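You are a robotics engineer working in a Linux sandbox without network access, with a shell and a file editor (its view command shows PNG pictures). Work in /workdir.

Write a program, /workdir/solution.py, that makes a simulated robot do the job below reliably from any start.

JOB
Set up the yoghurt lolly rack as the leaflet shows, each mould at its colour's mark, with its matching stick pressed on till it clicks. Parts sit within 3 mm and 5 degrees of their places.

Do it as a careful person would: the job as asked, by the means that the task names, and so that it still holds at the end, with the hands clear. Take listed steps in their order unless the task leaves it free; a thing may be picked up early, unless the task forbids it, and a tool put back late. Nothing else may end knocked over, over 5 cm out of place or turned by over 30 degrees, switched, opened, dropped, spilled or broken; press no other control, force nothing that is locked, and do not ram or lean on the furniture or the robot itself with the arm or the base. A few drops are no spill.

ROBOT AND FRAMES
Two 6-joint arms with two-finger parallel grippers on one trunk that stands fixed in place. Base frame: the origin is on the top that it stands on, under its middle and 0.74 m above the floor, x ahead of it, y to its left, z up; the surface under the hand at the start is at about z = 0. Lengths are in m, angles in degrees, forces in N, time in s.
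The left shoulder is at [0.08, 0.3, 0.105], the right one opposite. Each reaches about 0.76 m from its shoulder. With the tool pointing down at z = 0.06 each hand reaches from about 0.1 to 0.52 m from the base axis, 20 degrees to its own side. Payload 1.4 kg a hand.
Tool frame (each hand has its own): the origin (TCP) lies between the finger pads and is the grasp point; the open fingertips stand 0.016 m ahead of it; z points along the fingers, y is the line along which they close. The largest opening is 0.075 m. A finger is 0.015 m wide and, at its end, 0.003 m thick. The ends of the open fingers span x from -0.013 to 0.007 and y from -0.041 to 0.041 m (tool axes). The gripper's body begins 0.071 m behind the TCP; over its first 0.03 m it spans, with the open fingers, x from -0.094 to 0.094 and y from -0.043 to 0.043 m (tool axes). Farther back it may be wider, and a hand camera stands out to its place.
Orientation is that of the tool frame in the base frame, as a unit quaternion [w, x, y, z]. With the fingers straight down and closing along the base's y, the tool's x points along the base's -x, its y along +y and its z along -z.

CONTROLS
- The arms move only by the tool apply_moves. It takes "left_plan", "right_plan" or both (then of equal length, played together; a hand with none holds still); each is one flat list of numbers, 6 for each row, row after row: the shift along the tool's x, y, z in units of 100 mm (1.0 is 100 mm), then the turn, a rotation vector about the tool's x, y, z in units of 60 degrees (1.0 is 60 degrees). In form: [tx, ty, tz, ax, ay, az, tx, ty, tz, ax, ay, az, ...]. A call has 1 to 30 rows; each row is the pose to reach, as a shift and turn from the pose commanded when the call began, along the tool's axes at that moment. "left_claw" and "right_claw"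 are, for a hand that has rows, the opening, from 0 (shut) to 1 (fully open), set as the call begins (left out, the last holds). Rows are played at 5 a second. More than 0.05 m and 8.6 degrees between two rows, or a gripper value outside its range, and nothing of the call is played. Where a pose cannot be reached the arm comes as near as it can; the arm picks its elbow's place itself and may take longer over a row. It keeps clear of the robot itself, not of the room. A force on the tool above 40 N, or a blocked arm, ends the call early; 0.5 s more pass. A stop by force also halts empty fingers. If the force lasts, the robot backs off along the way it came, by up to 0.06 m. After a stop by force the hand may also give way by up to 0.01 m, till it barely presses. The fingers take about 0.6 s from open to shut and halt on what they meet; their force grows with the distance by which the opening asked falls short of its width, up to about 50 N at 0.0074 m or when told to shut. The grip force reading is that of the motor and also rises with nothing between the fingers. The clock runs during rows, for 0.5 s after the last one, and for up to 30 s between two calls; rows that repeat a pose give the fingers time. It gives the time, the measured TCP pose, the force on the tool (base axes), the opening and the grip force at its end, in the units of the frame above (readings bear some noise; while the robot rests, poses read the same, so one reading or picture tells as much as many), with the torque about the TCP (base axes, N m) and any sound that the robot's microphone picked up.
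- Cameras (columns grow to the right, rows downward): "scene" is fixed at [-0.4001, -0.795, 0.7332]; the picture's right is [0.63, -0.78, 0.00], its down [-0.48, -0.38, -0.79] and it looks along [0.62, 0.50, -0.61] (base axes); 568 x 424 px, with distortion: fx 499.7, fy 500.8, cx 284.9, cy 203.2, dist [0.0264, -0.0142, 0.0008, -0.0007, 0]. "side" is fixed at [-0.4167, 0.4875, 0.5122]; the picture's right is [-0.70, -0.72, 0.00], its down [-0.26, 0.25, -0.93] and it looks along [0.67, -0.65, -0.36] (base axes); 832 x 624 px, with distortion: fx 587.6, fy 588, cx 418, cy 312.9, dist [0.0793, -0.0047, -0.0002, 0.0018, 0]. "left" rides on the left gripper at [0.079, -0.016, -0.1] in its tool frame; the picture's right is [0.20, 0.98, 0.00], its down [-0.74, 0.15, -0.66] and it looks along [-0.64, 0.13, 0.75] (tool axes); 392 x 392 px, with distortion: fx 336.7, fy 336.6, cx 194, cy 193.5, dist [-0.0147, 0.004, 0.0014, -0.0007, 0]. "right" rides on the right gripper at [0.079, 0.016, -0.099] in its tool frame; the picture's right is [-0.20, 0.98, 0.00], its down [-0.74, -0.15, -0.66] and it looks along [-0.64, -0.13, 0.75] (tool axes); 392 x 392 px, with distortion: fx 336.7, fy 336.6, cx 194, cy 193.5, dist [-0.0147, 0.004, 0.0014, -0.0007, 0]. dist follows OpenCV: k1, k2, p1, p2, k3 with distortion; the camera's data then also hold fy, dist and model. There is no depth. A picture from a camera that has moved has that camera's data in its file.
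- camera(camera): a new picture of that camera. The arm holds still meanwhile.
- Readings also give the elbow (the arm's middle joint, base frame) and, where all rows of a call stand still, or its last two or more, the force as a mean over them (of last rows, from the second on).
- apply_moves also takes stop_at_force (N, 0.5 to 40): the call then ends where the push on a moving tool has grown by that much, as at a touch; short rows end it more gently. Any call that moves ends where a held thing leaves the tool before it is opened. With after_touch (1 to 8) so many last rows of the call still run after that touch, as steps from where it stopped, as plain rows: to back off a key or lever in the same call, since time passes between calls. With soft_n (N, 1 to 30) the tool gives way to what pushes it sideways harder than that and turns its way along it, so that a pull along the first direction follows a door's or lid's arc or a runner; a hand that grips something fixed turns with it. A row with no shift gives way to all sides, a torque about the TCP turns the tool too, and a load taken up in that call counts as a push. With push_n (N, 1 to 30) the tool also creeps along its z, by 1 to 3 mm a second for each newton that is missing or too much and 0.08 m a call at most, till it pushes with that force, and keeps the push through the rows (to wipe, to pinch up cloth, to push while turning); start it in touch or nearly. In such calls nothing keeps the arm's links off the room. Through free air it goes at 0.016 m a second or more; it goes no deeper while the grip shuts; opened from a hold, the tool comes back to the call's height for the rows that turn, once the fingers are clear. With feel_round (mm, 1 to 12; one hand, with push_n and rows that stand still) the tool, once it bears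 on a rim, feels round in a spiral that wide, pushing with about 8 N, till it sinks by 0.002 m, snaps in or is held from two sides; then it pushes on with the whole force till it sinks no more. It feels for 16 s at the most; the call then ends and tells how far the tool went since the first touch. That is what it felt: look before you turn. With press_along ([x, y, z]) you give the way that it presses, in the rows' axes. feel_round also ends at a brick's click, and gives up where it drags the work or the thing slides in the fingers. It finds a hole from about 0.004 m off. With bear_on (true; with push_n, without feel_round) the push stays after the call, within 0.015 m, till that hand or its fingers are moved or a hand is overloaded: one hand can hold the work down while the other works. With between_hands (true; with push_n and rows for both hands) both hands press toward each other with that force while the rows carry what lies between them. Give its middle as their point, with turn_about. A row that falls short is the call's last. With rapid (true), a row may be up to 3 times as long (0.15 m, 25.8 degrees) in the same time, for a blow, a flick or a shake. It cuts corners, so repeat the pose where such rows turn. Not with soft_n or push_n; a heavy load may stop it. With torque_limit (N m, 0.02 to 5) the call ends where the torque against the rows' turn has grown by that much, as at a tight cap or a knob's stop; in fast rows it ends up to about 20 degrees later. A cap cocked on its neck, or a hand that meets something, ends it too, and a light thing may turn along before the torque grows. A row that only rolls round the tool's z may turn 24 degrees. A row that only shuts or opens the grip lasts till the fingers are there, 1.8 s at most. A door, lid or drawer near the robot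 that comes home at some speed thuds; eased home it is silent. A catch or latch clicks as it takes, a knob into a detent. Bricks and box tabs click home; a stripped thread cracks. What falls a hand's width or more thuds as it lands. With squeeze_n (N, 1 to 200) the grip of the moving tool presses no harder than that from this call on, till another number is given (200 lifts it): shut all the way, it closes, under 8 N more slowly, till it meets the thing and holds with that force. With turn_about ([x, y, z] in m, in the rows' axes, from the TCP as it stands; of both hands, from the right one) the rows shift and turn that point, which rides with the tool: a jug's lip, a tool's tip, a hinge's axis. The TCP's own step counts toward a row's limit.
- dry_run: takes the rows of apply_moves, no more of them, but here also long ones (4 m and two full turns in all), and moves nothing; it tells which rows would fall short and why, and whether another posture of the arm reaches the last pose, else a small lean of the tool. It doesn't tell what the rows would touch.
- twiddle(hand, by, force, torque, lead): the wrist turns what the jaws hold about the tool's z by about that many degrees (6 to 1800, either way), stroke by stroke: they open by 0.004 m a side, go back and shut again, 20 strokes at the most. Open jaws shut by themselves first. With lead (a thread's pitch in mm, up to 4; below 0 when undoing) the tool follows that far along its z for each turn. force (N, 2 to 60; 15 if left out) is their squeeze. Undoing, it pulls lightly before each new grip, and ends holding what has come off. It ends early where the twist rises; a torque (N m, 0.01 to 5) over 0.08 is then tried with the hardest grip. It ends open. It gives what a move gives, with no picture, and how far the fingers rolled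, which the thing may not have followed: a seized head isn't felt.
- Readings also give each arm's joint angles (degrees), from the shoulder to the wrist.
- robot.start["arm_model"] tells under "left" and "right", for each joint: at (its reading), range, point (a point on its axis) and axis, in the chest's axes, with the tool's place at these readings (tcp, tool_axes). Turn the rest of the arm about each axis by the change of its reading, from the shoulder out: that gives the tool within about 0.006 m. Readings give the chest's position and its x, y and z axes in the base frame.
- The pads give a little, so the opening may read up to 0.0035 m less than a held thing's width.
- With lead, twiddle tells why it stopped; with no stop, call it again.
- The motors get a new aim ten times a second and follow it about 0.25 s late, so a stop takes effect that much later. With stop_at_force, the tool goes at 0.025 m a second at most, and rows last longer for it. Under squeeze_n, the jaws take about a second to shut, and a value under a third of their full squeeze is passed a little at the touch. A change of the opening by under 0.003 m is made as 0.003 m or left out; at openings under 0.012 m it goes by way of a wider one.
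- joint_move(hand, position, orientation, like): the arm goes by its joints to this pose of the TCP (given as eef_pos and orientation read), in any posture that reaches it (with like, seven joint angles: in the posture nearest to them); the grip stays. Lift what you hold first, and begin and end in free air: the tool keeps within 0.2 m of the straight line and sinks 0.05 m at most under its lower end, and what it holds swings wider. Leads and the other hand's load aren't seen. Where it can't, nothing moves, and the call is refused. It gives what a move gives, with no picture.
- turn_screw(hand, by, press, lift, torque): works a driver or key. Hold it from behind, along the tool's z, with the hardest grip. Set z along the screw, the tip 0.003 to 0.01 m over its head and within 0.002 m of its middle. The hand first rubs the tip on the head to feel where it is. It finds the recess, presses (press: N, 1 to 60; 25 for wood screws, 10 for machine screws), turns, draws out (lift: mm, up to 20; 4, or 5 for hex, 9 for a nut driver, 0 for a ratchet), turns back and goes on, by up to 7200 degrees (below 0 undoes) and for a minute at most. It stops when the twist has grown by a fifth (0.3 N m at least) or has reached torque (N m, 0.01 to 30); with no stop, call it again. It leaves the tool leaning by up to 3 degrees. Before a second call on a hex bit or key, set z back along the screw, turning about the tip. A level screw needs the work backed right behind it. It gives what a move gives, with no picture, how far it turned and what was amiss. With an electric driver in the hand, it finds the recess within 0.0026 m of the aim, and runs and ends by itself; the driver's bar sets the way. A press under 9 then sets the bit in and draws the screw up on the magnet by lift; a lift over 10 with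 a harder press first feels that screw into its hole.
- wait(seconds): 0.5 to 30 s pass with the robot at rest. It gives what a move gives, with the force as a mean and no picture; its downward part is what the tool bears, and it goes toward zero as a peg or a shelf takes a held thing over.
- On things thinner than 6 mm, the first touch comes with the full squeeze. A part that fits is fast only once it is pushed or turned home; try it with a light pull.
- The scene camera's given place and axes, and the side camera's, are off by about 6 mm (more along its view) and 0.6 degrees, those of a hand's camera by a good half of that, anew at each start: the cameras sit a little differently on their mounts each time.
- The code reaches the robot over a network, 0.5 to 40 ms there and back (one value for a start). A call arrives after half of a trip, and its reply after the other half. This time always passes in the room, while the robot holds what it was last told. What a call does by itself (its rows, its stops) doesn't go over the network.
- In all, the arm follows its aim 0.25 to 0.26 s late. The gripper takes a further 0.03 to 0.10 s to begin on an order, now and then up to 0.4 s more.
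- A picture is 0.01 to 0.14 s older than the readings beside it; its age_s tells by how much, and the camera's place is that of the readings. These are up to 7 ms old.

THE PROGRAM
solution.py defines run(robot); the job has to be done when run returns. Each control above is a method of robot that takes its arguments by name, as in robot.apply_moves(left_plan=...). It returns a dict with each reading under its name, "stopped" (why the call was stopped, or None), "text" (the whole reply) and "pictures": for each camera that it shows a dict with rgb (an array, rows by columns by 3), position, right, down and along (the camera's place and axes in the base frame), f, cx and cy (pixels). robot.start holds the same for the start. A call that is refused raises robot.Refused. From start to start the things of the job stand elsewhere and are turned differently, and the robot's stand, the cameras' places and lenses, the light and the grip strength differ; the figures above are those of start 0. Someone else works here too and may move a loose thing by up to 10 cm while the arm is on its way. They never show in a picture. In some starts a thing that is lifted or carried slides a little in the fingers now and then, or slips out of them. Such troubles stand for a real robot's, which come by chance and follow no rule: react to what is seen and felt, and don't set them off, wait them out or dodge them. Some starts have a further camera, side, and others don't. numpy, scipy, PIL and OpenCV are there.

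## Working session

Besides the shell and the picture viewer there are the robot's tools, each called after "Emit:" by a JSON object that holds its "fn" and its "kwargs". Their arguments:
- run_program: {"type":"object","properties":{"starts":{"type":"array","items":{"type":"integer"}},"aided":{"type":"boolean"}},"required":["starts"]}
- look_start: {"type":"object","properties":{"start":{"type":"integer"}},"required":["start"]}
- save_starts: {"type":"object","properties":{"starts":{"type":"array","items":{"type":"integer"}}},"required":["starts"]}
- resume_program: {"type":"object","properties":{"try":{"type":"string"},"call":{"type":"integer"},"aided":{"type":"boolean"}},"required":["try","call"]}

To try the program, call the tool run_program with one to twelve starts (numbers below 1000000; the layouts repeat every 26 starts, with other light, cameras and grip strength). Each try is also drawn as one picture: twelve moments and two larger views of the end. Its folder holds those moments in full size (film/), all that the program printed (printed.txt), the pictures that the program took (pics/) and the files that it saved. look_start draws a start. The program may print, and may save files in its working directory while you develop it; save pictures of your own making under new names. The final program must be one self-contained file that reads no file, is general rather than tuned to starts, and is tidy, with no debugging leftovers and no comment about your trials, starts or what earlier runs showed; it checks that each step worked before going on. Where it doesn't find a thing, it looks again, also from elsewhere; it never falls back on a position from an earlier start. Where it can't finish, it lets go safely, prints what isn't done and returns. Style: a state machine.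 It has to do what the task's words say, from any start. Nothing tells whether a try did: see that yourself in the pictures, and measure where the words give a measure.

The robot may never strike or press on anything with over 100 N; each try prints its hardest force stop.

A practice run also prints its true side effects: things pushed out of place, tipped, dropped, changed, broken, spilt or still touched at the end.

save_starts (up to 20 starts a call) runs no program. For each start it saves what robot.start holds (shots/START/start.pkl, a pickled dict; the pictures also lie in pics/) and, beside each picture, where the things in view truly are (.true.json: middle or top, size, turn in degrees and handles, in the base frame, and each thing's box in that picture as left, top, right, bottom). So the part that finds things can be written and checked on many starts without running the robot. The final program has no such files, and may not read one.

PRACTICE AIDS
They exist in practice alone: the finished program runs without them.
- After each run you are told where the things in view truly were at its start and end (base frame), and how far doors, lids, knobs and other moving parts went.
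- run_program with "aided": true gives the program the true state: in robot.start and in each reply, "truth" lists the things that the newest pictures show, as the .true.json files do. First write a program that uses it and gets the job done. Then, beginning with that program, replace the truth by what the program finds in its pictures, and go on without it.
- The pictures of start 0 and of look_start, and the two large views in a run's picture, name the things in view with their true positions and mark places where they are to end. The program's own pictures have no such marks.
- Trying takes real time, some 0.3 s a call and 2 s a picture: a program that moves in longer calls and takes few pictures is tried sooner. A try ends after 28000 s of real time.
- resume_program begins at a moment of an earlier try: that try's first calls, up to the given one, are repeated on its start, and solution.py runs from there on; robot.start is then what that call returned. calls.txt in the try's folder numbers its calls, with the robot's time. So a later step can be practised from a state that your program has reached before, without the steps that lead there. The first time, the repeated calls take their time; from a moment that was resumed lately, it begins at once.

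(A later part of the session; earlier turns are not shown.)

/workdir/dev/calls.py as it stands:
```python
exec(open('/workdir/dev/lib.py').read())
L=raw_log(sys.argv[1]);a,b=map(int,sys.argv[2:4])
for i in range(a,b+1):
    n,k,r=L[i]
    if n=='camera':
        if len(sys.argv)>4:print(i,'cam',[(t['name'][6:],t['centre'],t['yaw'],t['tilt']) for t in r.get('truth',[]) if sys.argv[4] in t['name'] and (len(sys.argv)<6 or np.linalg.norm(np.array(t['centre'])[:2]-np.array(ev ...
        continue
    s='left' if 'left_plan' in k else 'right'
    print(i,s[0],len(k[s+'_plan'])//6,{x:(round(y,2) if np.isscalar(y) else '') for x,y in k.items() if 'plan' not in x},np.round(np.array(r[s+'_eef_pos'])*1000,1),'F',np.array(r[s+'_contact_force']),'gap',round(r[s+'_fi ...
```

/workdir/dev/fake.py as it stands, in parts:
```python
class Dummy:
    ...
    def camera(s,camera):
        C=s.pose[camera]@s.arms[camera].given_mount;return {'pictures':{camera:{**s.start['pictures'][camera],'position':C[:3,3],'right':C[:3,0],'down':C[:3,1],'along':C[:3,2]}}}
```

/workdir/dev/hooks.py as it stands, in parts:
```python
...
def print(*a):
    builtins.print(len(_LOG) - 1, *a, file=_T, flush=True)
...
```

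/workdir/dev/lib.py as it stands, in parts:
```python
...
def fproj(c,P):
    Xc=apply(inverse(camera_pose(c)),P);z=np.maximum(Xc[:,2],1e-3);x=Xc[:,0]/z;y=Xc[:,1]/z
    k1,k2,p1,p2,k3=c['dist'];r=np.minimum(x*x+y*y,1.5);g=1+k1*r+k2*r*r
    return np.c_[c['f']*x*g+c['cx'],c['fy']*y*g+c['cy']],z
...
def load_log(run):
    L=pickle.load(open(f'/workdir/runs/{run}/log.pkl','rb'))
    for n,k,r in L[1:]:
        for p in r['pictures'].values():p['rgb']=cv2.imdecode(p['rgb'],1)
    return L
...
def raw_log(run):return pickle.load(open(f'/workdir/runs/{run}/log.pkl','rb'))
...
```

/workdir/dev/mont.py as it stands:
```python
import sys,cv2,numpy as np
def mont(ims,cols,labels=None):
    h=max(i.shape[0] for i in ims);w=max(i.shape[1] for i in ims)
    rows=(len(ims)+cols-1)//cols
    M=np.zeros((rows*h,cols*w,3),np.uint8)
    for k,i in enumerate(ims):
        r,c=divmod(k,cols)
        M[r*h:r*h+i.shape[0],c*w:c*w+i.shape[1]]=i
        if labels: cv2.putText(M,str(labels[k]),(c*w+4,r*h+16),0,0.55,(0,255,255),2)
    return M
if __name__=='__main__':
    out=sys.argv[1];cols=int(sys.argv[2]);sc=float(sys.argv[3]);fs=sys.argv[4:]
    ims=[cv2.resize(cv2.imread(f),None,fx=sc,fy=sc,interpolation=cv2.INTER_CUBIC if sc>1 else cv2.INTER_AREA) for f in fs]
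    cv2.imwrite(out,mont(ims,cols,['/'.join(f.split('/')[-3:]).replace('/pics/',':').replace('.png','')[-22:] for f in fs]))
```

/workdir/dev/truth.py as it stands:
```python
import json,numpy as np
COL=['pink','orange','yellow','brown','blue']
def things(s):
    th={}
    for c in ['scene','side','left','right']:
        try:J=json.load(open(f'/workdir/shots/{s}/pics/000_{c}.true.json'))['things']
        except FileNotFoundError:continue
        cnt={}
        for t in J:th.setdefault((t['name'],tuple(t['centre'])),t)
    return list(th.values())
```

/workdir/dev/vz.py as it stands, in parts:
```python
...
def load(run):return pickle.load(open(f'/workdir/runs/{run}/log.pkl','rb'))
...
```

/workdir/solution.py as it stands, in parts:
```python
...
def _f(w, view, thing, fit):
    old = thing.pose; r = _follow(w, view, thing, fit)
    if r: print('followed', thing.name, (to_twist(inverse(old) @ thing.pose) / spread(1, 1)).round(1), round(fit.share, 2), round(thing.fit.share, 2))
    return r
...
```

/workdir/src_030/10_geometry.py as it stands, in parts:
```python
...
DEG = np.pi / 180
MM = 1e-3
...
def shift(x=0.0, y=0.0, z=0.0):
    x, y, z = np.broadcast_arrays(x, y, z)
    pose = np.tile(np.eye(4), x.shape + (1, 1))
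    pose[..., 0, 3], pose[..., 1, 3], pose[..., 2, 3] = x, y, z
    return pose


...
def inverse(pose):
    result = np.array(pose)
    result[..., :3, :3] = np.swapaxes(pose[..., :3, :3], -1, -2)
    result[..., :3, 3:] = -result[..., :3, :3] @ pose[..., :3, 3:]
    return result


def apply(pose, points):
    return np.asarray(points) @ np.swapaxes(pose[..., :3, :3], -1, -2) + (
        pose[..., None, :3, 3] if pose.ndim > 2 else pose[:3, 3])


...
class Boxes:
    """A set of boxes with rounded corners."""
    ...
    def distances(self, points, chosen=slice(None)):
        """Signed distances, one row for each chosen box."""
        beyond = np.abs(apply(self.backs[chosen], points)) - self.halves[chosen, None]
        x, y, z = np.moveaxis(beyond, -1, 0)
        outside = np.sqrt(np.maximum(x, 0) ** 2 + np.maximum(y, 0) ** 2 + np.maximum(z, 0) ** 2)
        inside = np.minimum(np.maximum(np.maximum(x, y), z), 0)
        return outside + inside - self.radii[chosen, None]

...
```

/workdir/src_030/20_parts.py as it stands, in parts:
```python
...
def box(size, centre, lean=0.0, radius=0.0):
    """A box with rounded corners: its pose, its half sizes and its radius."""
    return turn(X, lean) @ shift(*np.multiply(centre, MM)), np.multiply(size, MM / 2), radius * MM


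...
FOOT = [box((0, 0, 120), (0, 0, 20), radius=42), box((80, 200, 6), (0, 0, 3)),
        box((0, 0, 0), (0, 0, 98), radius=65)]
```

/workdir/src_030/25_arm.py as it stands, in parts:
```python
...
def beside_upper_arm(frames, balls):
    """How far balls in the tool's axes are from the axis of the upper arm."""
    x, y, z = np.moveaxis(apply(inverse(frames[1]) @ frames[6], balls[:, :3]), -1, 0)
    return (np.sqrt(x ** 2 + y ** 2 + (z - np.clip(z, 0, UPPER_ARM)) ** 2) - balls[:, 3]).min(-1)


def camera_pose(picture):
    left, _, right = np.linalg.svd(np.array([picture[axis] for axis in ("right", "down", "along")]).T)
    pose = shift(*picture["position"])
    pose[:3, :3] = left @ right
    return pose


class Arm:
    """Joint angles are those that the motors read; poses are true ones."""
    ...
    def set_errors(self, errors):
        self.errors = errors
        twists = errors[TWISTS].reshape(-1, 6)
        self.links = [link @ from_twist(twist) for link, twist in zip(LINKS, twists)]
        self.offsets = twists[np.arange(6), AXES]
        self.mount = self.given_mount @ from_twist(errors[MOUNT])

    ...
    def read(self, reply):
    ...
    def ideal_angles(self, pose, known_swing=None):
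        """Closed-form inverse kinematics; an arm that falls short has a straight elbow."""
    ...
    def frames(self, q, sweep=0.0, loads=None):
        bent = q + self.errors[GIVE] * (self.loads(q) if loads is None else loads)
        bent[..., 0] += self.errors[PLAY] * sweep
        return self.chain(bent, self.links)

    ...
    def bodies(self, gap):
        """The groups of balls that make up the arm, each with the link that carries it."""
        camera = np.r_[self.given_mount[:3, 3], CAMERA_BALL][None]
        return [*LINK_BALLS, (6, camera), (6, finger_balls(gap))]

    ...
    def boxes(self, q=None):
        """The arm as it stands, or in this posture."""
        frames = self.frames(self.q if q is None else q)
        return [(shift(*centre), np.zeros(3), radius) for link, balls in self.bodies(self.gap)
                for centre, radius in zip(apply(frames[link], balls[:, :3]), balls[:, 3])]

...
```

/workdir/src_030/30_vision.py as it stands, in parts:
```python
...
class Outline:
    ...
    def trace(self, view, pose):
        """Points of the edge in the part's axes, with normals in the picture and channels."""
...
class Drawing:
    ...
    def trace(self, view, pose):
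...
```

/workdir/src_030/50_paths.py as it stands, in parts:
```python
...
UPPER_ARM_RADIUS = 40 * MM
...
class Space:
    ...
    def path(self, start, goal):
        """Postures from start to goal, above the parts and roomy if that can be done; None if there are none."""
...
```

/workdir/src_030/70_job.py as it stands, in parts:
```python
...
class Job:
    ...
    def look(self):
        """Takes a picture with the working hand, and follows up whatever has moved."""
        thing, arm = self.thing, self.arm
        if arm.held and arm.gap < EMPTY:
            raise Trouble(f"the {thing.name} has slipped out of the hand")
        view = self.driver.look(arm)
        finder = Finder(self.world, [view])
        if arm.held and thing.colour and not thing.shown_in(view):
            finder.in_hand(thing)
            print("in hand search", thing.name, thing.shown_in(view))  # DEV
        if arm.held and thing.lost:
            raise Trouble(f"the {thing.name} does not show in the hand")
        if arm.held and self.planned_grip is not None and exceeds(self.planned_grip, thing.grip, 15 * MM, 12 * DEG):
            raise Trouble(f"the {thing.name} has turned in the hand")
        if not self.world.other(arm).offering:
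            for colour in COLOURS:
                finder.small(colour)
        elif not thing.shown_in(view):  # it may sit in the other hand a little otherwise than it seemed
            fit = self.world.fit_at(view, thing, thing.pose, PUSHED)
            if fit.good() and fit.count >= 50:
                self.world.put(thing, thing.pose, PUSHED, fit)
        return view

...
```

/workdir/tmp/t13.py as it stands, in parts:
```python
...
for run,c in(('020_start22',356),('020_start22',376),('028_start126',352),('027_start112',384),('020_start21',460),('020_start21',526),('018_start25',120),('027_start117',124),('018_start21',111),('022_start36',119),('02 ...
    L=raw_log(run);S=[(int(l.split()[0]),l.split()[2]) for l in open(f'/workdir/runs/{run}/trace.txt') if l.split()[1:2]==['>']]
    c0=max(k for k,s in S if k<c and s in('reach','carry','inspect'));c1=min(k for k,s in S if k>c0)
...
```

```bash
cd /workdir && cat > tmp/wb.py <<'EOF'
import glob,cv2,numpy as np,collections
def chroma(f):
    im=cv2.GaussianBlur(cv2.imread(f)[...,::-1].astype(np.float32),(0,0),0.8)[::3,::3]
    logs=np.log(im+6);c=(logs[...,:2]-logs[...,1:])
    return im,c
rows=[]
seen=set()
for d in sorted(glob.glob('runs/*_start*'))[::-1]:
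    s=d.split('start')[1]
    if s in seen:continue
    for side in('left','right'):
        fs=sorted(glob.glob(f'{d}/pics/*_{side}.png'))[:7]
        if len(fs)<5:continue
        seen.add(s)
        cs=[];gs=[]
        for f in fs:
            im,c=chroma(f);cs.append(np.median(c[im[...,1]>70],0));gs.append(np.median(c[-15:].reshape(-1,2),0))
        rows.append((s,side,np.median(cs,0),np.std(cs,0),cs[0],np.median(gs,0)))
a=np.array([r[2] for r in rows]);print(len(a),a.mean(0),a.std(0),a.min(0),a.max(0))
dist=np.linalg.norm(a-(0.05,0.17),axis=1)
for i in np.argsort(-dist)[:14]:print(rows[i][0],rows[i][1],dist[i].round(2),*[x.round(2) for x in rows[i][2:]])
print('first vs median',np.percentile([np.linalg.norm(r[4]-r[2]) for r in rows],[50,90,99,100]))
EOF
python tmp/wb.py
```

```text
72 [0.05694829 0.13995422] [0.04065474 0.03438405] [-0.02271843  0.04952073] [0.30022287 0.2513709 ]
129 right 0.26 [0.3  0.25] [0.01 0.02] [0.3  0.25] [0.28 0.17]
113 left 0.15 [0.19 0.24] [0.01 0.03] [0.17 0.19] [0.16 0.17]
118 right 0.14 [-0.02  0.05] [0.01 0.02] [-0.02  0.03] [-0.05 -0.03]
115 right 0.1 [0.01 0.07] [0.01 0.03] [0.01 0.07] [-0.04 -0.03]
115 left 0.09 [0.02 0.08] [0.02 0.02] [0.02 0.11] [-0.02  0.07]
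123 right 0.09 [0.13 0.21] [0.01 0.03] [0.11 0.15] [0.09 0.11]
106 right 0.09 [0.01 0.1 ] [0.01 0.03] [0.   0.05] [-0.02  0.  ]
136 left 0.08 [0.01 0.1 ] [0.01 0.02] [0.02 0.14] [-0.02  0.03]
128 right 0.07 [0.04 0.1 ] [0.01 0.03] [0.03 0.06] [0.01 0.03]
143 left 0.07 [0.03 0.1 ] [0.02 0.02] [0.04 0.14] [-0.01  0.1 ]
118 left 0.07 [0.03 0.1 ] [0.02 0.03] [0.06 0.14] [0.01 0.04]
126 right 0.07 [0.05 0.1 ] [0.01 0.02] [0.04 0.08] [0.01 0.01]
106 left 0.07 [0.01 0.11] [0.02 0.02] [0.02 0.14] [-0.03  0.01]
128 left 0.07 [0.03 0.11] [0.02 0.03] [0.05 0.16] [-0.    0.03]
first vs median [0.02933912 0.05206124 0.0634401  0.0654077 ]
```

Emit:
{"fn": "save_starts", "kwargs": {"starts": [1000,1001,1002,1003,1004,1005,1006,1007,1008,1009,1010,1011,1012,1013,1014,1015,1016,1017,1018,1019]}}

```text
shots/1000: start.pkl, pics/000_scene.true.json, pics/000_right.true.json, pics/000_left.true.json, pics/000_side.true.json
shots/1001: start.pkl, pics/000_scene.true.json, pics/000_right.true.json, pics/000_left.true.json, pics/000_side.true.json
shots/1002: start.pkl, pics/000_scene.true.json, pics/000_right.true.json, pics/000_left.true.json, pics/000_side.true.json
shots/1003: start.pkl, pics/000_scene.true.json, pics/000_right.true.json, pics/000_left.true.json, pics/000_side.true.json
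shots/1004: start.pkl, pics/000_scene.true.json, pics/000_right.true.json, pics/000_left.true.json, pics/000_side.true.json
shots/1005: start.pkl, pics/000_scene.true.json, pics/000_right.true.json, pics/000_left.true.json, pics/000_side.true.json
shots/1006: start.pkl, pics/000_scene.true.json, pics/000_right.true.json, pics/000_left.true.json, pics/000_side.true.json
shots/1007: start.pkl, pics/000_scene.true.json, pics/000_right.true.json, pics/000_left.true.json, pics/000_side.true.json
shots/1008: start.pkl, pics/000_scene.true.json, pics/000_right.true.json, pics/000_left.true.json, pics/000_side.true.json
shots/1009: start.pkl, pics/000_scene.true.json, pics/000_right.true.json, pics/000_left.true.json, pics/000_side.true.json
shots/1010: start.pkl, pics/000_scene.true.json, pics/000_right.true.json, pics/000_left.true.json, pics/000_side.true.json
shots/1011: start.pkl, pics/000_scene.true.json, pics/000_right.true.json, pics/000_left.true.json, pics/000_side.true.json
shots/1012: start.pkl, pics/000_scene.true.json, pics/000_right.true.json, pics/000_left.true.json, pics/000_side.true.json
shots/1013: start.pkl, pics/000_scene.true.json, pics/000_right.true.json, pics/000_left.true.json, pics/000_side.true.json
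shots/1014: start.pkl, pics/000_scene.true.json, pics/000_right.true.json, pics/000_left.true.json, pics/000_side.true.json
shots/1015: start.pkl, pics/000_scene.true.json, pics/000_right.true.json, pics/000_left.true.json, pics/000_side.true.json
shots/1016: start.pkl, pics/000_scene.true.json, pics/000_right.true.json, pics/000_left.true.json, pics/000_side.true.json
shots/1017: start.pkl, pics/000_scene.true.json, pics/000_right.true.json, pics/000_left.true.json, pics/000_side.true.json
shots/1018: start.pkl, pics/000_scene.true.json, pics/000_right.true.json, pics/000_left.true.json, pics/000_side.true.json
shots/1019: start.pkl, pics/000_scene.true.json, pics/000_right.true.json, pics/000_left.true.json, pics/000_side.true.json
```

```bash
cd /workdir && ls shots | wc -l; du -sh shots runs; df -h . | tail -1
```

```text
52
234M	shots
3.9G	runs
/dev/vda        252G  6.0G   76G   8% /
```

Emit:
{"fn": "save_starts", "kwargs": {"starts": [1020,1021,1022,1023,1024,1025,1026,1027,1028,1029,1030,1031,1032,1033,1034,1035,1036,1037,1038,1039]}}

```text
shots/1020: start.pkl, pics/000_scene.true.json, pics/000_right.true.json, pics/000_left.true.json, pics/000_side.true.json
shots/1021: start.pkl, pics/000_scene.true.json, pics/000_right.true.json, pics/000_left.true.json, pics/000_side.true.json
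shots/1022: start.pkl, pics/000_scene.true.json, pics/000_right.true.json, pics/000_left.true.json, pics/000_side.true.json
shots/1023: start.pkl, pics/000_scene.true.json, pics/000_right.true.json, pics/000_left.true.json, pics/000_side.true.json
shots/1024: start.pkl, pics/000_scene.true.json, pics/000_right.true.json, pics/000_left.true.json, pics/000_side.true.json
shots/1025: start.pkl, pics/000_scene.true.json, pics/000_right.true.json, pics/000_left.true.json, pics/000_side.true.json
shots/1026: start.pkl, pics/000_scene.true.json, pics/000_right.true.json, pics/000_left.true.json, pics/000_side.true.json
shots/1027: start.pkl, pics/000_scene.true.json, pics/000_right.true.json, pics/000_left.true.json, pics/000_side.true.json
shots/1028: start.pkl, pics/000_scene.true.json, pics/000_right.true.json, pics/000_left.true.json, pics/000_side.true.json
shots/1029: start.pkl, pics/000_scene.true.json, pics/000_right.true.json, pics/000_left.true.json, pics/000_side.true.json
shots/1030: start.pkl, pics/000_scene.true.json, pics/000_right.true.json, pics/000_left.true.json, pics/000_side.true.json
shots/1031: start.pkl, pics/000_scene.true.json, pics/000_right.true.json, pics/000_left.true.json, pics/000_side.true.json
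shots/1032: start.pkl, pics/000_scene.true.json, pics/000_right.true.json, pics/000_left.true.json, pics/000_side.true.json
shots/1033: start.pkl, pics/000_scene.true.json, pics/000_right.true.json, pics/000_left.true.json, pics/000_side.true.json
shots/1034: start.pkl, pics/000_scene.true.json, pics/000_right.true.json, pics/000_left.true.json, pics/000_side.true.json
shots/1035: start.pkl, pics/000_scene.true.json, pics/000_right.true.json, pics/000_left.true.json, pics/000_side.true.json
shots/1036: start.pkl, pics/000_scene.true.json, pics/000_right.true.json, pics/000_left.true.json, pics/000_side.true.json
shots/1037: start.pkl, pics/000_scene.true.json, pics/000_right.true.json, pics/000_left.true.json, pics/000_side.true.json
shots/1038: start.pkl, pics/000_scene.true.json, pics/000_right.true.json, pics/000_left.true.json, pics/000_side.true.json
shots/1039: start.pkl, pics/000_scene.true.json, pics/000_right.true.json, pics/000_left.true.json, pics/000_side.true.json
```

Emit:
{"fn": "save_starts", "kwargs": {"starts": [1040,1041,1042,1043,1044,1045,1046,1047,1048,1049,1050,1051,1052,1053,1054,1055,1056,1057,1058,1059]}}

```text
shots/1040: start.pkl, pics/000_scene.true.json, pics/000_right.true.json, pics/000_left.true.json, pics/000_side.true.json
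shots/1041: start.pkl, pics/000_scene.true.json, pics/000_right.true.json, pics/000_left.true.json, pics/000_side.true.json
shots/1042: start.pkl, pics/000_scene.true.json, pics/000_right.true.json, pics/000_left.true.json, pics/000_side.true.json
shots/1043: start.pkl, pics/000_scene.true.json, pics/000_right.true.json, pics/000_left.true.json, pics/000_side.true.json
shots/1044: start.pkl, pics/000_scene.true.json, pics/000_right.true.json, pics/000_left.true.json, pics/000_side.true.json
shots/1045: start.pkl, pics/000_scene.true.json, pics/000_right.true.json, pics/000_left.true.json, pics/000_side.true.json
shots/1046: start.pkl, pics/000_scene.true.json, pics/000_right.true.json, pics/000_left.true.json, pics/000_side.true.json
shots/1047: start.pkl, pics/000_scene.true.json, pics/000_right.true.json, pics/000_left.true.json, pics/000_side.true.json
shots/1048: start.pkl, pics/000_scene.true.json, pics/000_right.true.json, pics/000_left.true.json, pics/000_side.true.json
shots/1049: start.pkl, pics/000_scene.true.json, pics/000_right.true.json, pics/000_left.true.json, pics/000_side.true.json
shots/1050: start.pkl, pics/000_scene.true.json, pics/000_right.true.json, pics/000_left.true.json, pics/000_side.true.json
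shots/1051: start.pkl, pics/000_scene.true.json, pics/000_right.true.json, pics/000_left.true.json, pics/000_side.true.json
shots/1052: start.pkl, pics/000_scene.true.json, pics/000_right.true.json, pics/000_left.true.json, pics/000_side.true.json
shots/1053: start.pkl, pics/000_scene.true.json, pics/000_right.true.json, pics/000_left.true.json, pics/000_side.true.json
shots/1054: start.pkl, pics/000_scene.true.json, pics/000_right.true.json, pics/000_left.true.json, pics/000_side.true.json
shots/1055: start.pkl, pics/000_scene.true.json, pics/000_right.true.json, pics/000_left.true.json, pics/000_side.true.json
shots/1056: start.pkl, pics/000_scene.true.json, pics/000_right.true.json, pics/000_left.true.json, pics/000_side.true.json
shots/1057: start.pkl, pics/000_scene.true.json, pics/000_right.true.json, pics/000_left.true.json, pics/000_side.true.json
shots/1058: start.pkl, pics/000_scene.true.json, pics/000_right.true.json, pics/000_left.true.json, pics/000_side.true.json
shots/1059: start.pkl, pics/000_scene.true.json, pics/000_right.true.json, pics/000_left.true.json, pics/000_side.true.json
```

Emit:
{"fn": "save_starts", "kwargs": {"starts": [1060,1061,1062,1063,1064,1065,1066,1067,1068,1069,1070,1071,1072,1073,1074,1075,1076,1077,1078,1079]}}

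```text
shots/1060: start.pkl, pics/000_scene.true.json, pics/000_right.true.json, pics/000_left.true.json, pics/000_side.true.json
shots/1061: start.pkl, pics/000_scene.true.json, pics/000_right.true.json, pics/000_left.true.json, pics/000_side.true.json
shots/1062: start.pkl, pics/000_scene.true.json, pics/000_right.true.json, pics/000_left.true.json, pics/000_side.true.json
shots/1063: start.pkl, pics/000_scene.true.json, pics/000_right.true.json, pics/000_left.true.json, pics/000_side.true.json
shots/1064: start.pkl, pics/000_scene.true.json, pics/000_right.true.json, pics/000_left.true.json, pics/000_side.true.json
shots/1065: start.pkl, pics/000_scene.true.json, pics/000_right.true.json, pics/000_left.true.json, pics/000_side.true.json
shots/1066: start.pkl, pics/000_scene.true.json, pics/000_right.true.json, pics/000_left.true.json, pics/000_side.true.json
shots/1067: start.pkl, pics/000_scene.true.json, pics/000_right.true.json, pics/000_left.true.json, pics/000_side.true.json
shots/1068: start.pkl, pics/000_scene.true.json, pics/000_right.true.json, pics/000_left.true.json, pics/000_side.true.json
shots/1069: start.pkl, pics/000_scene.true.json, pics/000_right.true.json, pics/000_left.true.json, pics/000_side.true.json
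shots/1070: start.pkl, pics/000_scene.true.json, pics/000_right.true.json, pics/000_left.true.json, pics/000_side.true.json
shots/1071: start.pkl, pics/000_scene.true.json, pics/000_right.true.json, pics/000_left.true.json, pics/000_side.true.json
shots/1072: start.pkl, pics/000_scene.true.json, pics/000_right.true.json, pics/000_left.true.json, pics/000_side.true.json
shots/1073: start.pkl, pics/000_scene.true.json, pics/000_right.true.json, pics/000_left.true.json, pics/000_side.true.json
shots/1074: start.pkl, pics/000_scene.true.json, pics/000_right.true.json, pics/000_left.true.json, pics/000_side.true.json
shots/1075: start.pkl, pics/000_scene.true.json, pics/000_right.true.json, pics/000_left.true.json, pics/000_side.true.json
shots/1076: start.pkl, pics/000_scene.true.json, pics/000_right.true.json, pics/000_left.true.json, pics/000_side.true.json
shots/1077: start.pkl, pics/000_scene.true.json, pics/000_right.true.json, pics/000_left.true.json, pics/000_side.true.json
shots/1078: start.pkl, pics/000_scene.true.json, pics/000_right.true.json, pics/000_left.true.json, pics/000_side.true.json
shots/1079: start.pkl, pics/000_scene.true.json, pics/000_right.true.json, pics/000_left.true.json, pics/000_side.true.json
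```

```bash
cd /workdir && cat > tmp/wb2.py <<'EOF'
import glob,cv2,numpy as np
rows=[];seen=set()
for d in sorted(glob.glob('shots/*'))+sorted(glob.glob('runs/*_start*'))[::-1]:
    s=d.replace('/','start').split('start')[-1]
    if s in seen or not glob.glob(f'{d}/pics/000_left.png'):continue
    seen.add(s)
    for side in('left','right'):
        f=f'{d}/pics/000_{side}.png';raw=cv2.imread(f)[...,::-1].astype(np.float32)
        im=cv2.GaussianBlur(raw,(0,0),0.8);logs=np.log(im+6);c=logs[...,:2]-logs[...,1:]
        m=im[...,1]>70;ch=np.median(c[m],0)
        noise=np.median(np.abs(raw-cv2.GaussianBlur(raw,(0,0),2))[m])
        g=raw.mean(-1);sharp=np.percentile(np.abs(np.diff(g,axis=1)),99.7)/np.percentile(np.abs(g[:,6:]-g[:,:-6]),98.2)
        rows.append((s+side[0],f,[*ch,np.median(im[:150,:,1]),noise,sharp,(raw.max(-1)>253).mean()]))
a=np.array([r[2] for r in rows]);print(len(a));np.set_printoptions(precision=2,suppress=True)
pick=[]
for k,n in enumerate('rg gb bright noise sharp clip'.split()):
    o=np.argsort(a[:,k]);print(n,np.percentile(a[:,k],[5,50,95]),'low',[(rows[i][0],round(float(a[i,k]),2)) for i in o[:4]],'high',[(rows[i][0],round(float(a[i,k]),2)) for i in o[::-1][:4]])
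    pick+=[o[0],o[1],o[-2],o[-1]]
ims=[]
for i in pick:
    im=cv2.resize(cv2.imread(rows[i][1]),(196,196),interpolation=cv2.INTER_AREA);cv2.putText(im,rows[i][0],(3,190),0,.5,(0,255,255),1);ims.append(im)
cv2.imwrite('tmp/a.png',np.vstack([np.hstack(ims[i:i+8]) for i in range(0,24,8)]))
EOF
python tmp/wb2.py
```

```text
294
rg [0.   0.05 0.1 ] low [('1047r', -0.02), ('118r', -0.02), ('1039l', -0.02), ('1009l', -0.02)] high [('129r', 0.3), ('1074l', 0.18), ('113l', 0.17), ('1054l', 0.16)]
gb [0.06 0.15 0.21] low [('118r', 0.03), ('1019r', 0.04), ('1047r', 0.04), ('1016r', 0.05)] high [('1054l', 0.27), ('1074l', 0.25), ('129r', 0.25), ('1007l', 0.24)]
bright [ 95.85 116.7  141.13] low [('123r', 79.79), ('1019l', 80.43), ('25l', 81.74), ('1013l', 82.87)] high [('1079l', 163.96), ('1033l', 160.67), ('1056r', 154.98), ('1000l', 152.52)]
noise [0.58 1.13 2.07] low [('1040l', 0.49), ('126l', 0.5), ('1079l', 0.51), ('1073l', 0.52)] high [('1068r', 2.67), ('2r', 2.59), ('1012r', 2.49), ('24r', 2.48)]
sharp [0.48 0.62 0.79] low [('119r', 0.41), ('1003r', 0.43), ('128r', 0.44), ('1062r', 0.44)] high [('136l', 0.9), ('16l', 0.88), ('110l', 0.87), ('112l', 0.84)]
clip [0. 0. 0.] low [('22r', 0.0), ('27l', 0.0), ('26r', 0.0), ('26l', 0.0)] high [('1077r', 0.02), ('30l', 0.02), ('1043r', 0.01), ('29r', 0.01)]
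```

View /workdir/tmp/a.png

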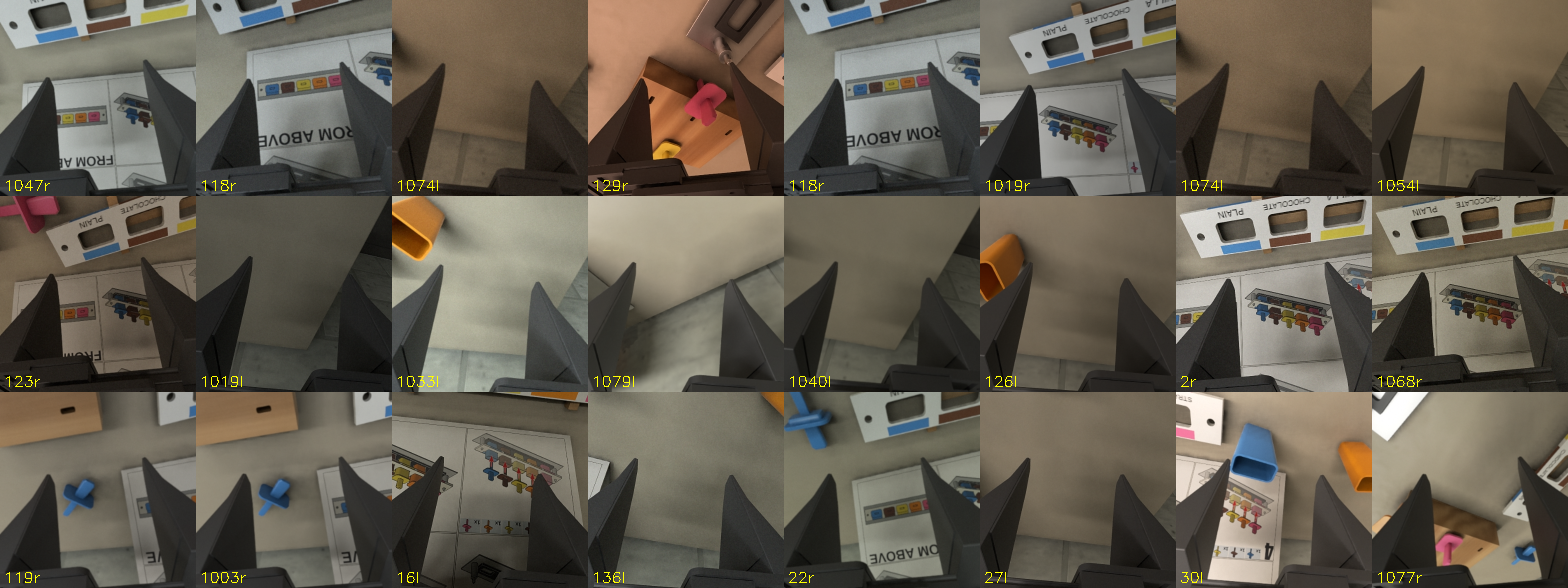

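```bash
cd /workdir && python dev/calls.py 031_start129 394 406 | cut -c1-200; python - <<'EOF'
exec(open('/workdir/dev/lib.py').read())
import re
# all drops: what, grasp, how far it went
for d in sorted(glob.glob('/workdir/runs/0[23]*_start*')):
    f=d+'/trace.txt'
    if not os.path.exists(f):continue
    L=open(f).read().splitlines()
    for i,l in enumerate(L):
        if 'left the tool' in l or 'has slipped out' in l and not any('left the tool' in x for x in L[i-4:i]):
            plan=[x for x in L[:i] if ' plan ' in x][-1];state=[x for x in L[:i] if ' > ' in x][-1]
            nxt=[x for x in L[i:i+14] if 'found' in x or 'followed' in x]
            print(d[-12:],state[:32],'|',re.sub(r'skew.*','',plan)[9:60],'|',nxt[0][-45:] if nxt else None)
EOF
```

```text
394 r 3 {} [ 403.1 -450.5   35.9] F [ 0.1 -0.2  1.4] gap 35.0  
395 r 3 {'stop_at_force': 10} [ 404.1 -460.7   24.5] F [ 2.5  0.7 -0.5] gap 35.0  
396 r 2 {'squeeze_n': 200, 'right_claw': 0.0} [ 404.4 -459.4   24. ] F [-0.5 -0.9  0.8] gap 20.1  
397 r 3 {} [ 403.9 -459.9   35.6] F [ 0.3 -0.5 -0.9] gap 20.1  
398 r 6 {} [ 403.8 -461.2  125.7] F [ 0.7  0.  -1.5] gap 20.1  
400 r 30 {} [ 230.4 -411.6  113.2] F [ 0.2 -0.1  1.2] gap 20.1  
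401 r 4 {} [ 218.8 -400.5   86.4] F [-0.5 -0.1 -0.3] gap 20.1  
403 r 4 {} [ 218.7 -402.2   36.7] F [ 0.1 -0.4 -0.1] gap 0.0 stopped in row 4  
404 r 2 {'squeeze_n': 200, 'right_claw': 0.0} [ 218.7 -402.3   36.7] F [-0.8 -0.6  0.8] gap 0.0  thud
405 r 2 {'squeeze_n': 200, 'right_claw': 0.47} [ 218.7 -402.2   36.7] F [-0.3  0.  -0.3] gap 35.0  
406 r 5 {} [ 209.  -413.1   63.1] F [ 0.5  0.4 -0.7] gap 35.0  
/020_start19 59 > carry plate r 147.0 | .2 right [ 0. -0.  9.] [-0.  0. -1.] 58  |  base [ 0.229 -0.222 -0.   ] up 1.00 moved 64
/020_start21 546 > carry orange stick r 812.8 | 2.6 right [ 4.  0. 36.] [-0.6 -0.  -0.8] 8  | tick [ 0.106 -0.593  0.015] up 0.29 moved 228
/020_start21 591 > take orange stick l None | 0.6 left [ 0.  1. 27.] [-0.  -0.5 -0.9] 21  | stick [ 0.347 -0.001  0.022] up 0.38 moved 84
s/020_start3 214 > take blue mould r None | 0.7 right [-1.  0. 83.] [ 0.2  0.  -1. ] 27  |  mould [0.304 0.091 0.013] up -0.00 moved 135
s/020_start3 591 > take blue stick l None | 7.4 left [  0.   0. -35.] [0. 0. 1.] 3  | block [ 0.713 -0.348  0.   ] up 1.00 moved 22
/022_start34 514 > carry yellow stick r 688.0 | 1.3 right [-0.  4. 33.] [-0.  -0.5 -0.9] 21  | tick [-0.107 -0.697  0.013] up 0.28 moved 312
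/022_start34 689 > take blue stick l None | 7.9 left [ -2.   0. -34.] [0.7 0.  0.7] 3  | ick [ 0.282 -0.021  0.017] up -0.39 moved 206
/023_start52 37 > take plate r None | .2 right [-0.  0.  9.] [ 0.  0. -1.] 58  | None
/023_start52 306 > take orange stick r None | 1.4 right [ 0.  3. 33.] [-0.  -0.5 -0.9] 21  |  stick [0.277 0.119 0.016] up -0.40 moved 116
/023_start52 331 > carry orange stick l 476.6 | 3.1 right [-0. -0. 27.] [ 0.   0.1 -1. ] 21  | None
/023_start53 40 > carry plate r 89.3 | .3 right [-1.  0.  9.] [-0. -0. -1.] 58  | None
/023_start55 356 > take brown stick r None | 1.4 right [ 0.  3. 33.] [-0.  -0.5 -0.9] 21  | tick [ 0.413 -0.541  0.016] up 0.29 moved 100
/023_start56 176 > carry brown mould l 255.8 | 0.5 left [ 3.  0. 85.] [-0.2 -0.  -1. ] 27  | n mould [0.348 0.313 0.023] up 0.01 moved 121
/023_start56 237 > carry brown mould l 373.9 | 12.8 right [-0. -2. 83.] [ 0.   0.3 -1. ] 48  | n mould [0.24  0.13  0.015] up 0.06 moved 202
027_start108 293 > carry orange stick l 431.7 | 1.7 left [ 0.  2. 26.] [-0.  -0.6 -0.8] 21  | None
027_start108 524 > carry orange stick r 729.5 | 1.3 right [-1. -0. 27.] [ 0.5  0.  -0.9] 8  | tick [ 0.189 -0.165  0.016] up 0.30 moved 318
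027_start116 338 > carry brown stick l 516.8 | 4.0 right [ 0. -0. 27.] [-0.  0. -1.] 8  | n stick [0.128 0.342 0.016] up 0.29 moved 316
028_start114 738 > take blue stick l None | 5.7 left [  0.  11. -21.] [-0.  -1.  -0.2] 12  |  stick [0.214 0.116 0.016] up -0.01 moved 103
028_start124 243 > take orange stick r None | 3.9 right [ 0.  5. 30.] [-0.  -0.9 -0.4] 21  | ick [ 0.073 -0.573  0.022] up -0.56 moved 115
031_start129 373 > carry orange stick l 605.4 | 0.7 left [ 3. -0. 25.] [-0.4 -0.  -0.9] 8  |  stick [0.252 0.001 0.03 ] up -0.31 moved 216
031_start129 398 > carry brown stick r 660.6 | 4.9 right [ 0.  1. 25.] [ 0.  -0.7 -0.7] 21  | 35 locate: the brown stick is not to be found
```

```bash
cd /workdir && cat > solution.py <<'EOF'
def run(robot):
    print(robot.start["text"][:1500])
    robot.camera(camera="scene"); robot.camera(camera="right")
EOF
python - <<'EOF'
exec(open('/workdir/dev/lib.py').read())
L=load_log('031_start140');arm=Arm('right',L[0][2])
run='030_start140'
calls=[l.split() for l in open(f'/workdir/runs/{run}/calls.txt')];cams=[c for c in calls if c[3]=='camera']
fs=[f for f in sorted(glob.glob(f'/workdir/runs/{run}/pics/*.json'),key=lambda f:int(f.split('/')[-1].split('_')[0])) if '/000_' not in f]
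for f,c in zip(fs,cams):
    if 530<int(c[0])<570:
        p=camera_pose(json.load(open(f)))@inverse(arm.given_mount);print(c[0],(arm.ideal_angles(p)/DEG).round(1),p[:3,3])
print(arm.foot[:3,3])
EOF
```

```text
531 [-112.2  -38.1  131.9   68.9  -32.6  -68.2] [ 0.051 -0.469  0.126]
533 [-109.1  -40.7  148.    52.4  -30.9  -65.9] [ 0.054 -0.473  0.061]
540 [-102.8  -40.1  131.5   63.7  -29.7  -58.1] [ 0.07  -0.482  0.136]
547 [-112.7  -26.8  106.    82.6   -9.9  -91. ] [-0.034 -0.486  0.213]
549 [-100.1  -31.2  102.4   83.8  -13.8 -103.8] [ 0.022 -0.506  0.248]
552 [-92.4 -39.6 140.7  37.3 -34.7 -41.5] [ 0.121 -0.533  0.128]
559 [-79.2 -26.4 126.8  48.8 -17.3 -35.7] [ 0.131 -0.538  0.132]
561 [-79.6 -24.9 141.3  33.2 -17.9 -35.9] [ 0.131 -0.537  0.064]
568 [-77.2 -23.1 123.2  49.  -16.6 -33.7] [ 0.141 -0.549  0.139]
[ 0.06 -0.3   0.  ]
```

Emit:
{"fn": "resume_program", "kwargs": {"try": "030_start140", "call": 553}}

```text
start 140: the program ran to its end; ended at 894 s after 2 calls; force stops 1, the hardest at 64 N; side effects: none; picture: runs/036_start140/film.png
truly, at the start (base frame, m): rack base middle [0.196, -0.186, 0.033], turned -90.0 degrees; slotted plate middle [0.329, -0.052, 0.018], turned -89.0 degrees; lolly mould middle [0.157, 0.173, 0.012], turned 51.0 degrees; lolly mould middle [0.47, 0.177, 0.043], turned 178.0 degrees; lolly mould middle [0.101, 0.006, 0.043], turned -110.0 degrees; lolly mould middle [0.159, 0.083, 0.043], turned 41.0 degrees; lolly mould middle [0.42, 0.037, 0.043], turned 121.0 degrees; lolly stick middle [0.328, -0.343, 0.014], turned -47.0 degrees; lolly stick middle [0.22, -0.425, 0.055], turned -90.0 degrees; lolly stick middle [0.338, -0.655, 0.021], turned 175.0 degrees; lolly stick middle [0.107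, -0.473, 0.018], turned 48.0 degrees; lolly stick middle [0.453, -0.402, 0.018], turned 97.0 degrees; stick block middle [0.29, -0.47, 0.028], turned -90.0 degrees; leaflet middle [0.571, -0.137, 0.133], turned -94.0 degrees; plate rest middle [0.329, -0.052, 0.007], turned -89.0 degrees
truly, at the end (base frame, m): rack base middle [0.196, -0.186, 0.033], turned -90.0 degrees; slotted plate middle [0.196, -0.187, 0.054], turned -90.0 degrees; lolly mould middle [0.195, -0.058, 0.049], turned 90.0 degrees; lolly mould middle [0.195, -0.122, 0.049], turned 89.0 degrees; lolly mould middle [0.195, -0.186, 0.049], turned -90.0 degrees; lolly mould middle [0.196, -0.25, 0.049], turned 90.0 degrees; lolly mould middle [0.196, -0.314, 0.049], turned 90.0 degrees; lolly stick middle [0.196, -0.058, 0.085], turned -90.0 degrees; lolly stick middle [0.22, -0.425, 0.055], turned -90.0 degrees; lolly stick middle [0.195, -0.187, 0.085], turned -90.0 degrees; lolly stick middle [0.181, -0.548, 0.015], turned 48.0 degrees; lolly stick middle [0.453, -0.402, 0.018], turned 97.0 degrees; stick block middle [0.29, -0.47, 0.028], turned -90.0 degrees
time_s: 894.3
left_eef_pos: [0.2361, 0.3789, 0.2608]
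left_orientation: [0.288, -0.203, 0.934, 0.064]
left_contact_force: [-0.9, 0.2, -0.3]
left_ft_torque: [0.0, -0.01, -0.02]
left_finger_gap: 0.0141
left_grasp_force: 0.1
left_joint angles: [-23.8, -29.4, 0.0, 96.9, 78.2, 90.5, 0.5]
left_elbow: [-0.0399, 0.2558, 0.335]
right_eef_pos: [0.1134, -0.5335, 0.0736]
right_orientation: [0.376, 0.315, 0.846, -0.208]
right_contact_force: [1.1, 0.6, 11.2]
right_ft_torque: [1.28, 0.99, -0.09]
right_finger_gap: 0.035
right_grasp_force: 0.1
right_joint angles: [-92.9, -38.9, 0.0, 152.5, 24.6, 57.8, -39.4]
right_elbow: [0.067, -0.1538, 0.311]
right joints allow a turn about the tool's z of: [180.0, -80.0]
chest position: [-0.0001, 0.0001, 0.1049]
chest axes: [[1.0, 0.0, 0.0], [0.0, 1.0, 0.0], [0.0, 0.0, 1.0]]
stops so far: 1, the hardest at 64 N
stopped in row 4 (right hand): the force on the tool passed its limit at 64 N (the readings are from after the stop) (hand on the robot's body); the commanded pose is now the measured one
```

```bash
cd /workdir && ls runs/036_start140/pics | tail -4; ls runs/036_start140/film | tail -3; python - <<'EOF'
exec(open('/workdir/dev/lib.py').read())
L=load_log('031_start140');arm=Arm('right',L[0][2]);S=pickle.load(open('/workdir/runs/031_start140/snap.pkl','rb'))
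arm.set_errors(S[-1]['errors'][1]);print('offsets',arm.offsets/DEG)
B=Boxes([(arm.foot@p,h,r) for p,h,r in FOOT])
for q in([-92.4,-39.6,140.7,37.3,-34.7,-41.5],[-92.9,-38.9,152.5,24.6,-32.2,-39.4]):
    q=np.array(q)*DEG;F=arm.frames(q);print('pose',F[-1][:3,3])
    for link,balls in arm.bodies(.035):
        if link<2:continue
        d=B.distances(apply(F[link],balls[:,:3]))-balls[:,3];i,j=np.unravel_index(d.argmin(),d.shape)
        print(link,'foot',i,(d.min()/MM).round(),balls[j]/MM,apply(F[link],balls[j,:3])-arm.foot[:3,3],link==6 and ((beside_upper_arm(F,balls)-UPPER_ARM_RADIUS)/MM).round())
f=sorted(glob.glob('/workdir/runs/036_start140/pics/*scene.png'),key=os.path.getmtime)[-1];print(f)
c=json.load(open(f[:-3]+'json'));k=5;im=cv2.resize(cv2.convertScaleAbs(cv2.imread(f),alpha=1.7),None,fx=k,fy=k,interpolation=cv2.INTER_CUBIC);raw=im.copy()
arm.gap=.035
for p,h,r in arm.boxes(q)+[(arm.foot@FOOT[2][0],0,FOOT[2][2])]:
    uv,z=fproj(c,p[None,:3,3]);cv2.circle(im,tuple((uv[0]*k).astype(int).tolist()),int(r/z[0]*c['f']*k),(0,255,0),1)
uv,_=fproj(c,(arm.foot@shift(0,-.08,.15))[None,:3,3]);x,y=(uv[0]*k).astype(int)
cv2.imwrite('/workdir/tmp/a.png',cv2.resize(np.hstack([i[y-500:y+480,x-480:x+480] for i in(raw,im)]),None,fx=.8,fy=.8,interpolation=cv2.INTER_AREA))
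EOF
```

```text
603_scene.json
603_scene.png
604_right.json
604_right.png
09_622s.png
10_862s.png
11_894s.png
offsets [-1.916 -0.682 -1.035  5.41   0.172  2.18 ]
pose [ 0.112 -0.516  0.112]
2 foot 2 122.0 [-58.     0.   151.25  45.  ] [-0.002 -0.011  0.33 ] False
3 foot 2 109.0 [ 0.  0. 74. 41.] [-0.013 -0.147  0.255] False
6 foot 2 71.0 [  50.    0. -112.   11.] [-0.031 -0.134  0.15 ] 75.0
6 foot 2 31.0 [  80.497   16.102 -100.684   24.   ] [-0.028 -0.114  0.119] 34.0
6 foot 2 102.0 [ -4.   29.5 -61.   12. ] [ 0.043 -0.165  0.155] 108.0
pose [ 0.105 -0.516  0.057]
2 foot 2 79.0 [-60.   0. 245.  48.] [-0.01  -0.102  0.261] False
3 foot 2 74.0 [ 0.  0. 74. 41.] [-0.014 -0.146  0.202] False
6 foot 2 58.0 [  50.    0. -112.   11.] [-0.033 -0.13   0.098] 62.0
6 foot 2 29.0 [  80.497   16.102 -100.684   24.   ] [-0.03  -0.11   0.068] 34.0
6 foot 2 93.0 [ -4.   29.5 -61.   12. ] [ 0.039 -0.165  0.101] 97.0
/workdir/runs/036_start140/pics/603_scene.png
```

View /workdir/tmp/a.png

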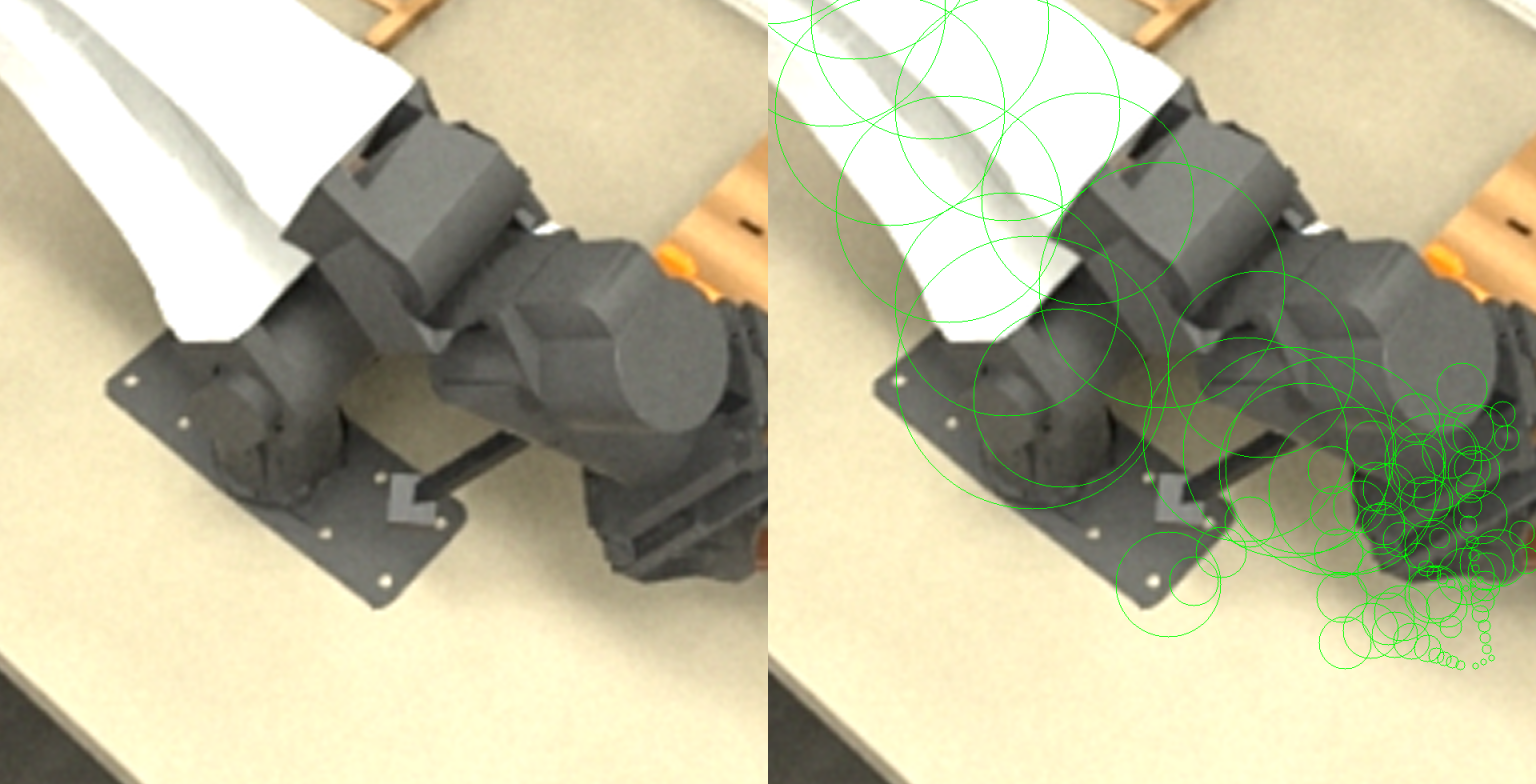

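```bash
cd /workdir && cat > tmp/foot.py <<'EOF'
exec(open('/workdir/dev/lib.py').read())
out=[]
for d in sorted(glob.glob('/workdir/runs/0[23]*_start*')):
    if not os.path.exists(d+'/snap.pkl'):continue
    run=d.split('/')[-1];L=raw_log(run);S=pickle.load(open(d+'/snap.pkl','rb'))
    if len(S)<40 or 'arm_model' not in L[0][2]:continue
    arms=[Arm(s,L[0][2]) for s in('left','right')]
    B=Boxes([(a.foot@p,h,r) for a in arms for p,h,r in [box((72,200,56),(0,0,28))]])
    for arm,e in zip(arms,S[-1]['errors']):
        arm.set_errors(e);rows=[]
        for i,(n,k,r) in enumerate(L):
            if arm.side+'_plan' not in k:continue
            arm.read(r);F=arm.frames(arm.q)
            if B.distances(F[-1][None,:3,3]).min()>.2:continue
            balls=np.vstack([b for l,b in arm.bodies(arm.gap) if l==6]);P=apply(F[6],balls[:,:3])
            D=B.distances(P)-balls[:,3];b,j=np.unravel_index(D.argmin(),D.shape)
            if D.min()<.004:rows.append((round(D.min()/MM),run,i,arm.side[0],b,((P[j]-arms[b].foot[:3,3])/MM).round(),round(balls[j,3]/MM),arm.force,'body' in r['text']))
        out+=sorted(rows,key=lambda r:r[0])[:2]
for r in sorted(out,key=lambda r:r[0])[:30]:print(*r)
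EOF
python tmp/foot.py
```

```text
Traceback (most recent call last):
  File "/workdir/tmp/foot.py", line 5, in <module>
    run=d.split('/')[-1];L=raw_log(run);S=pickle.load(open(d+'/snap.pkl','rb'))
                           ~~~~~~~^^^^^
  File "<string>", line 79, in raw_log
FileNotFoundError: [Errno 2] No such file or directory: '/workdir/runs/020_start1/log.pkl'
```

```bash
cd /workdir && sed -i "s|if not os.path.exists(d+'/snap.pkl')|if not os.path.exists(d+'/log.pkl')|" tmp/foot.py && python tmp/foot.py
```

```text
-7 027_start116 379 r 0 [  -3. -117.   60.] 24 [ 2.3 -8.   1. ] False
-7 027_start116 380 r 0 [  -3. -117.   59.] 24 [  2.7 -12.9   5.7] False
1 020_start21 542 r 1 [  40. -100.   49.] 3 [ 0.2  0.3 -0.5] False
```

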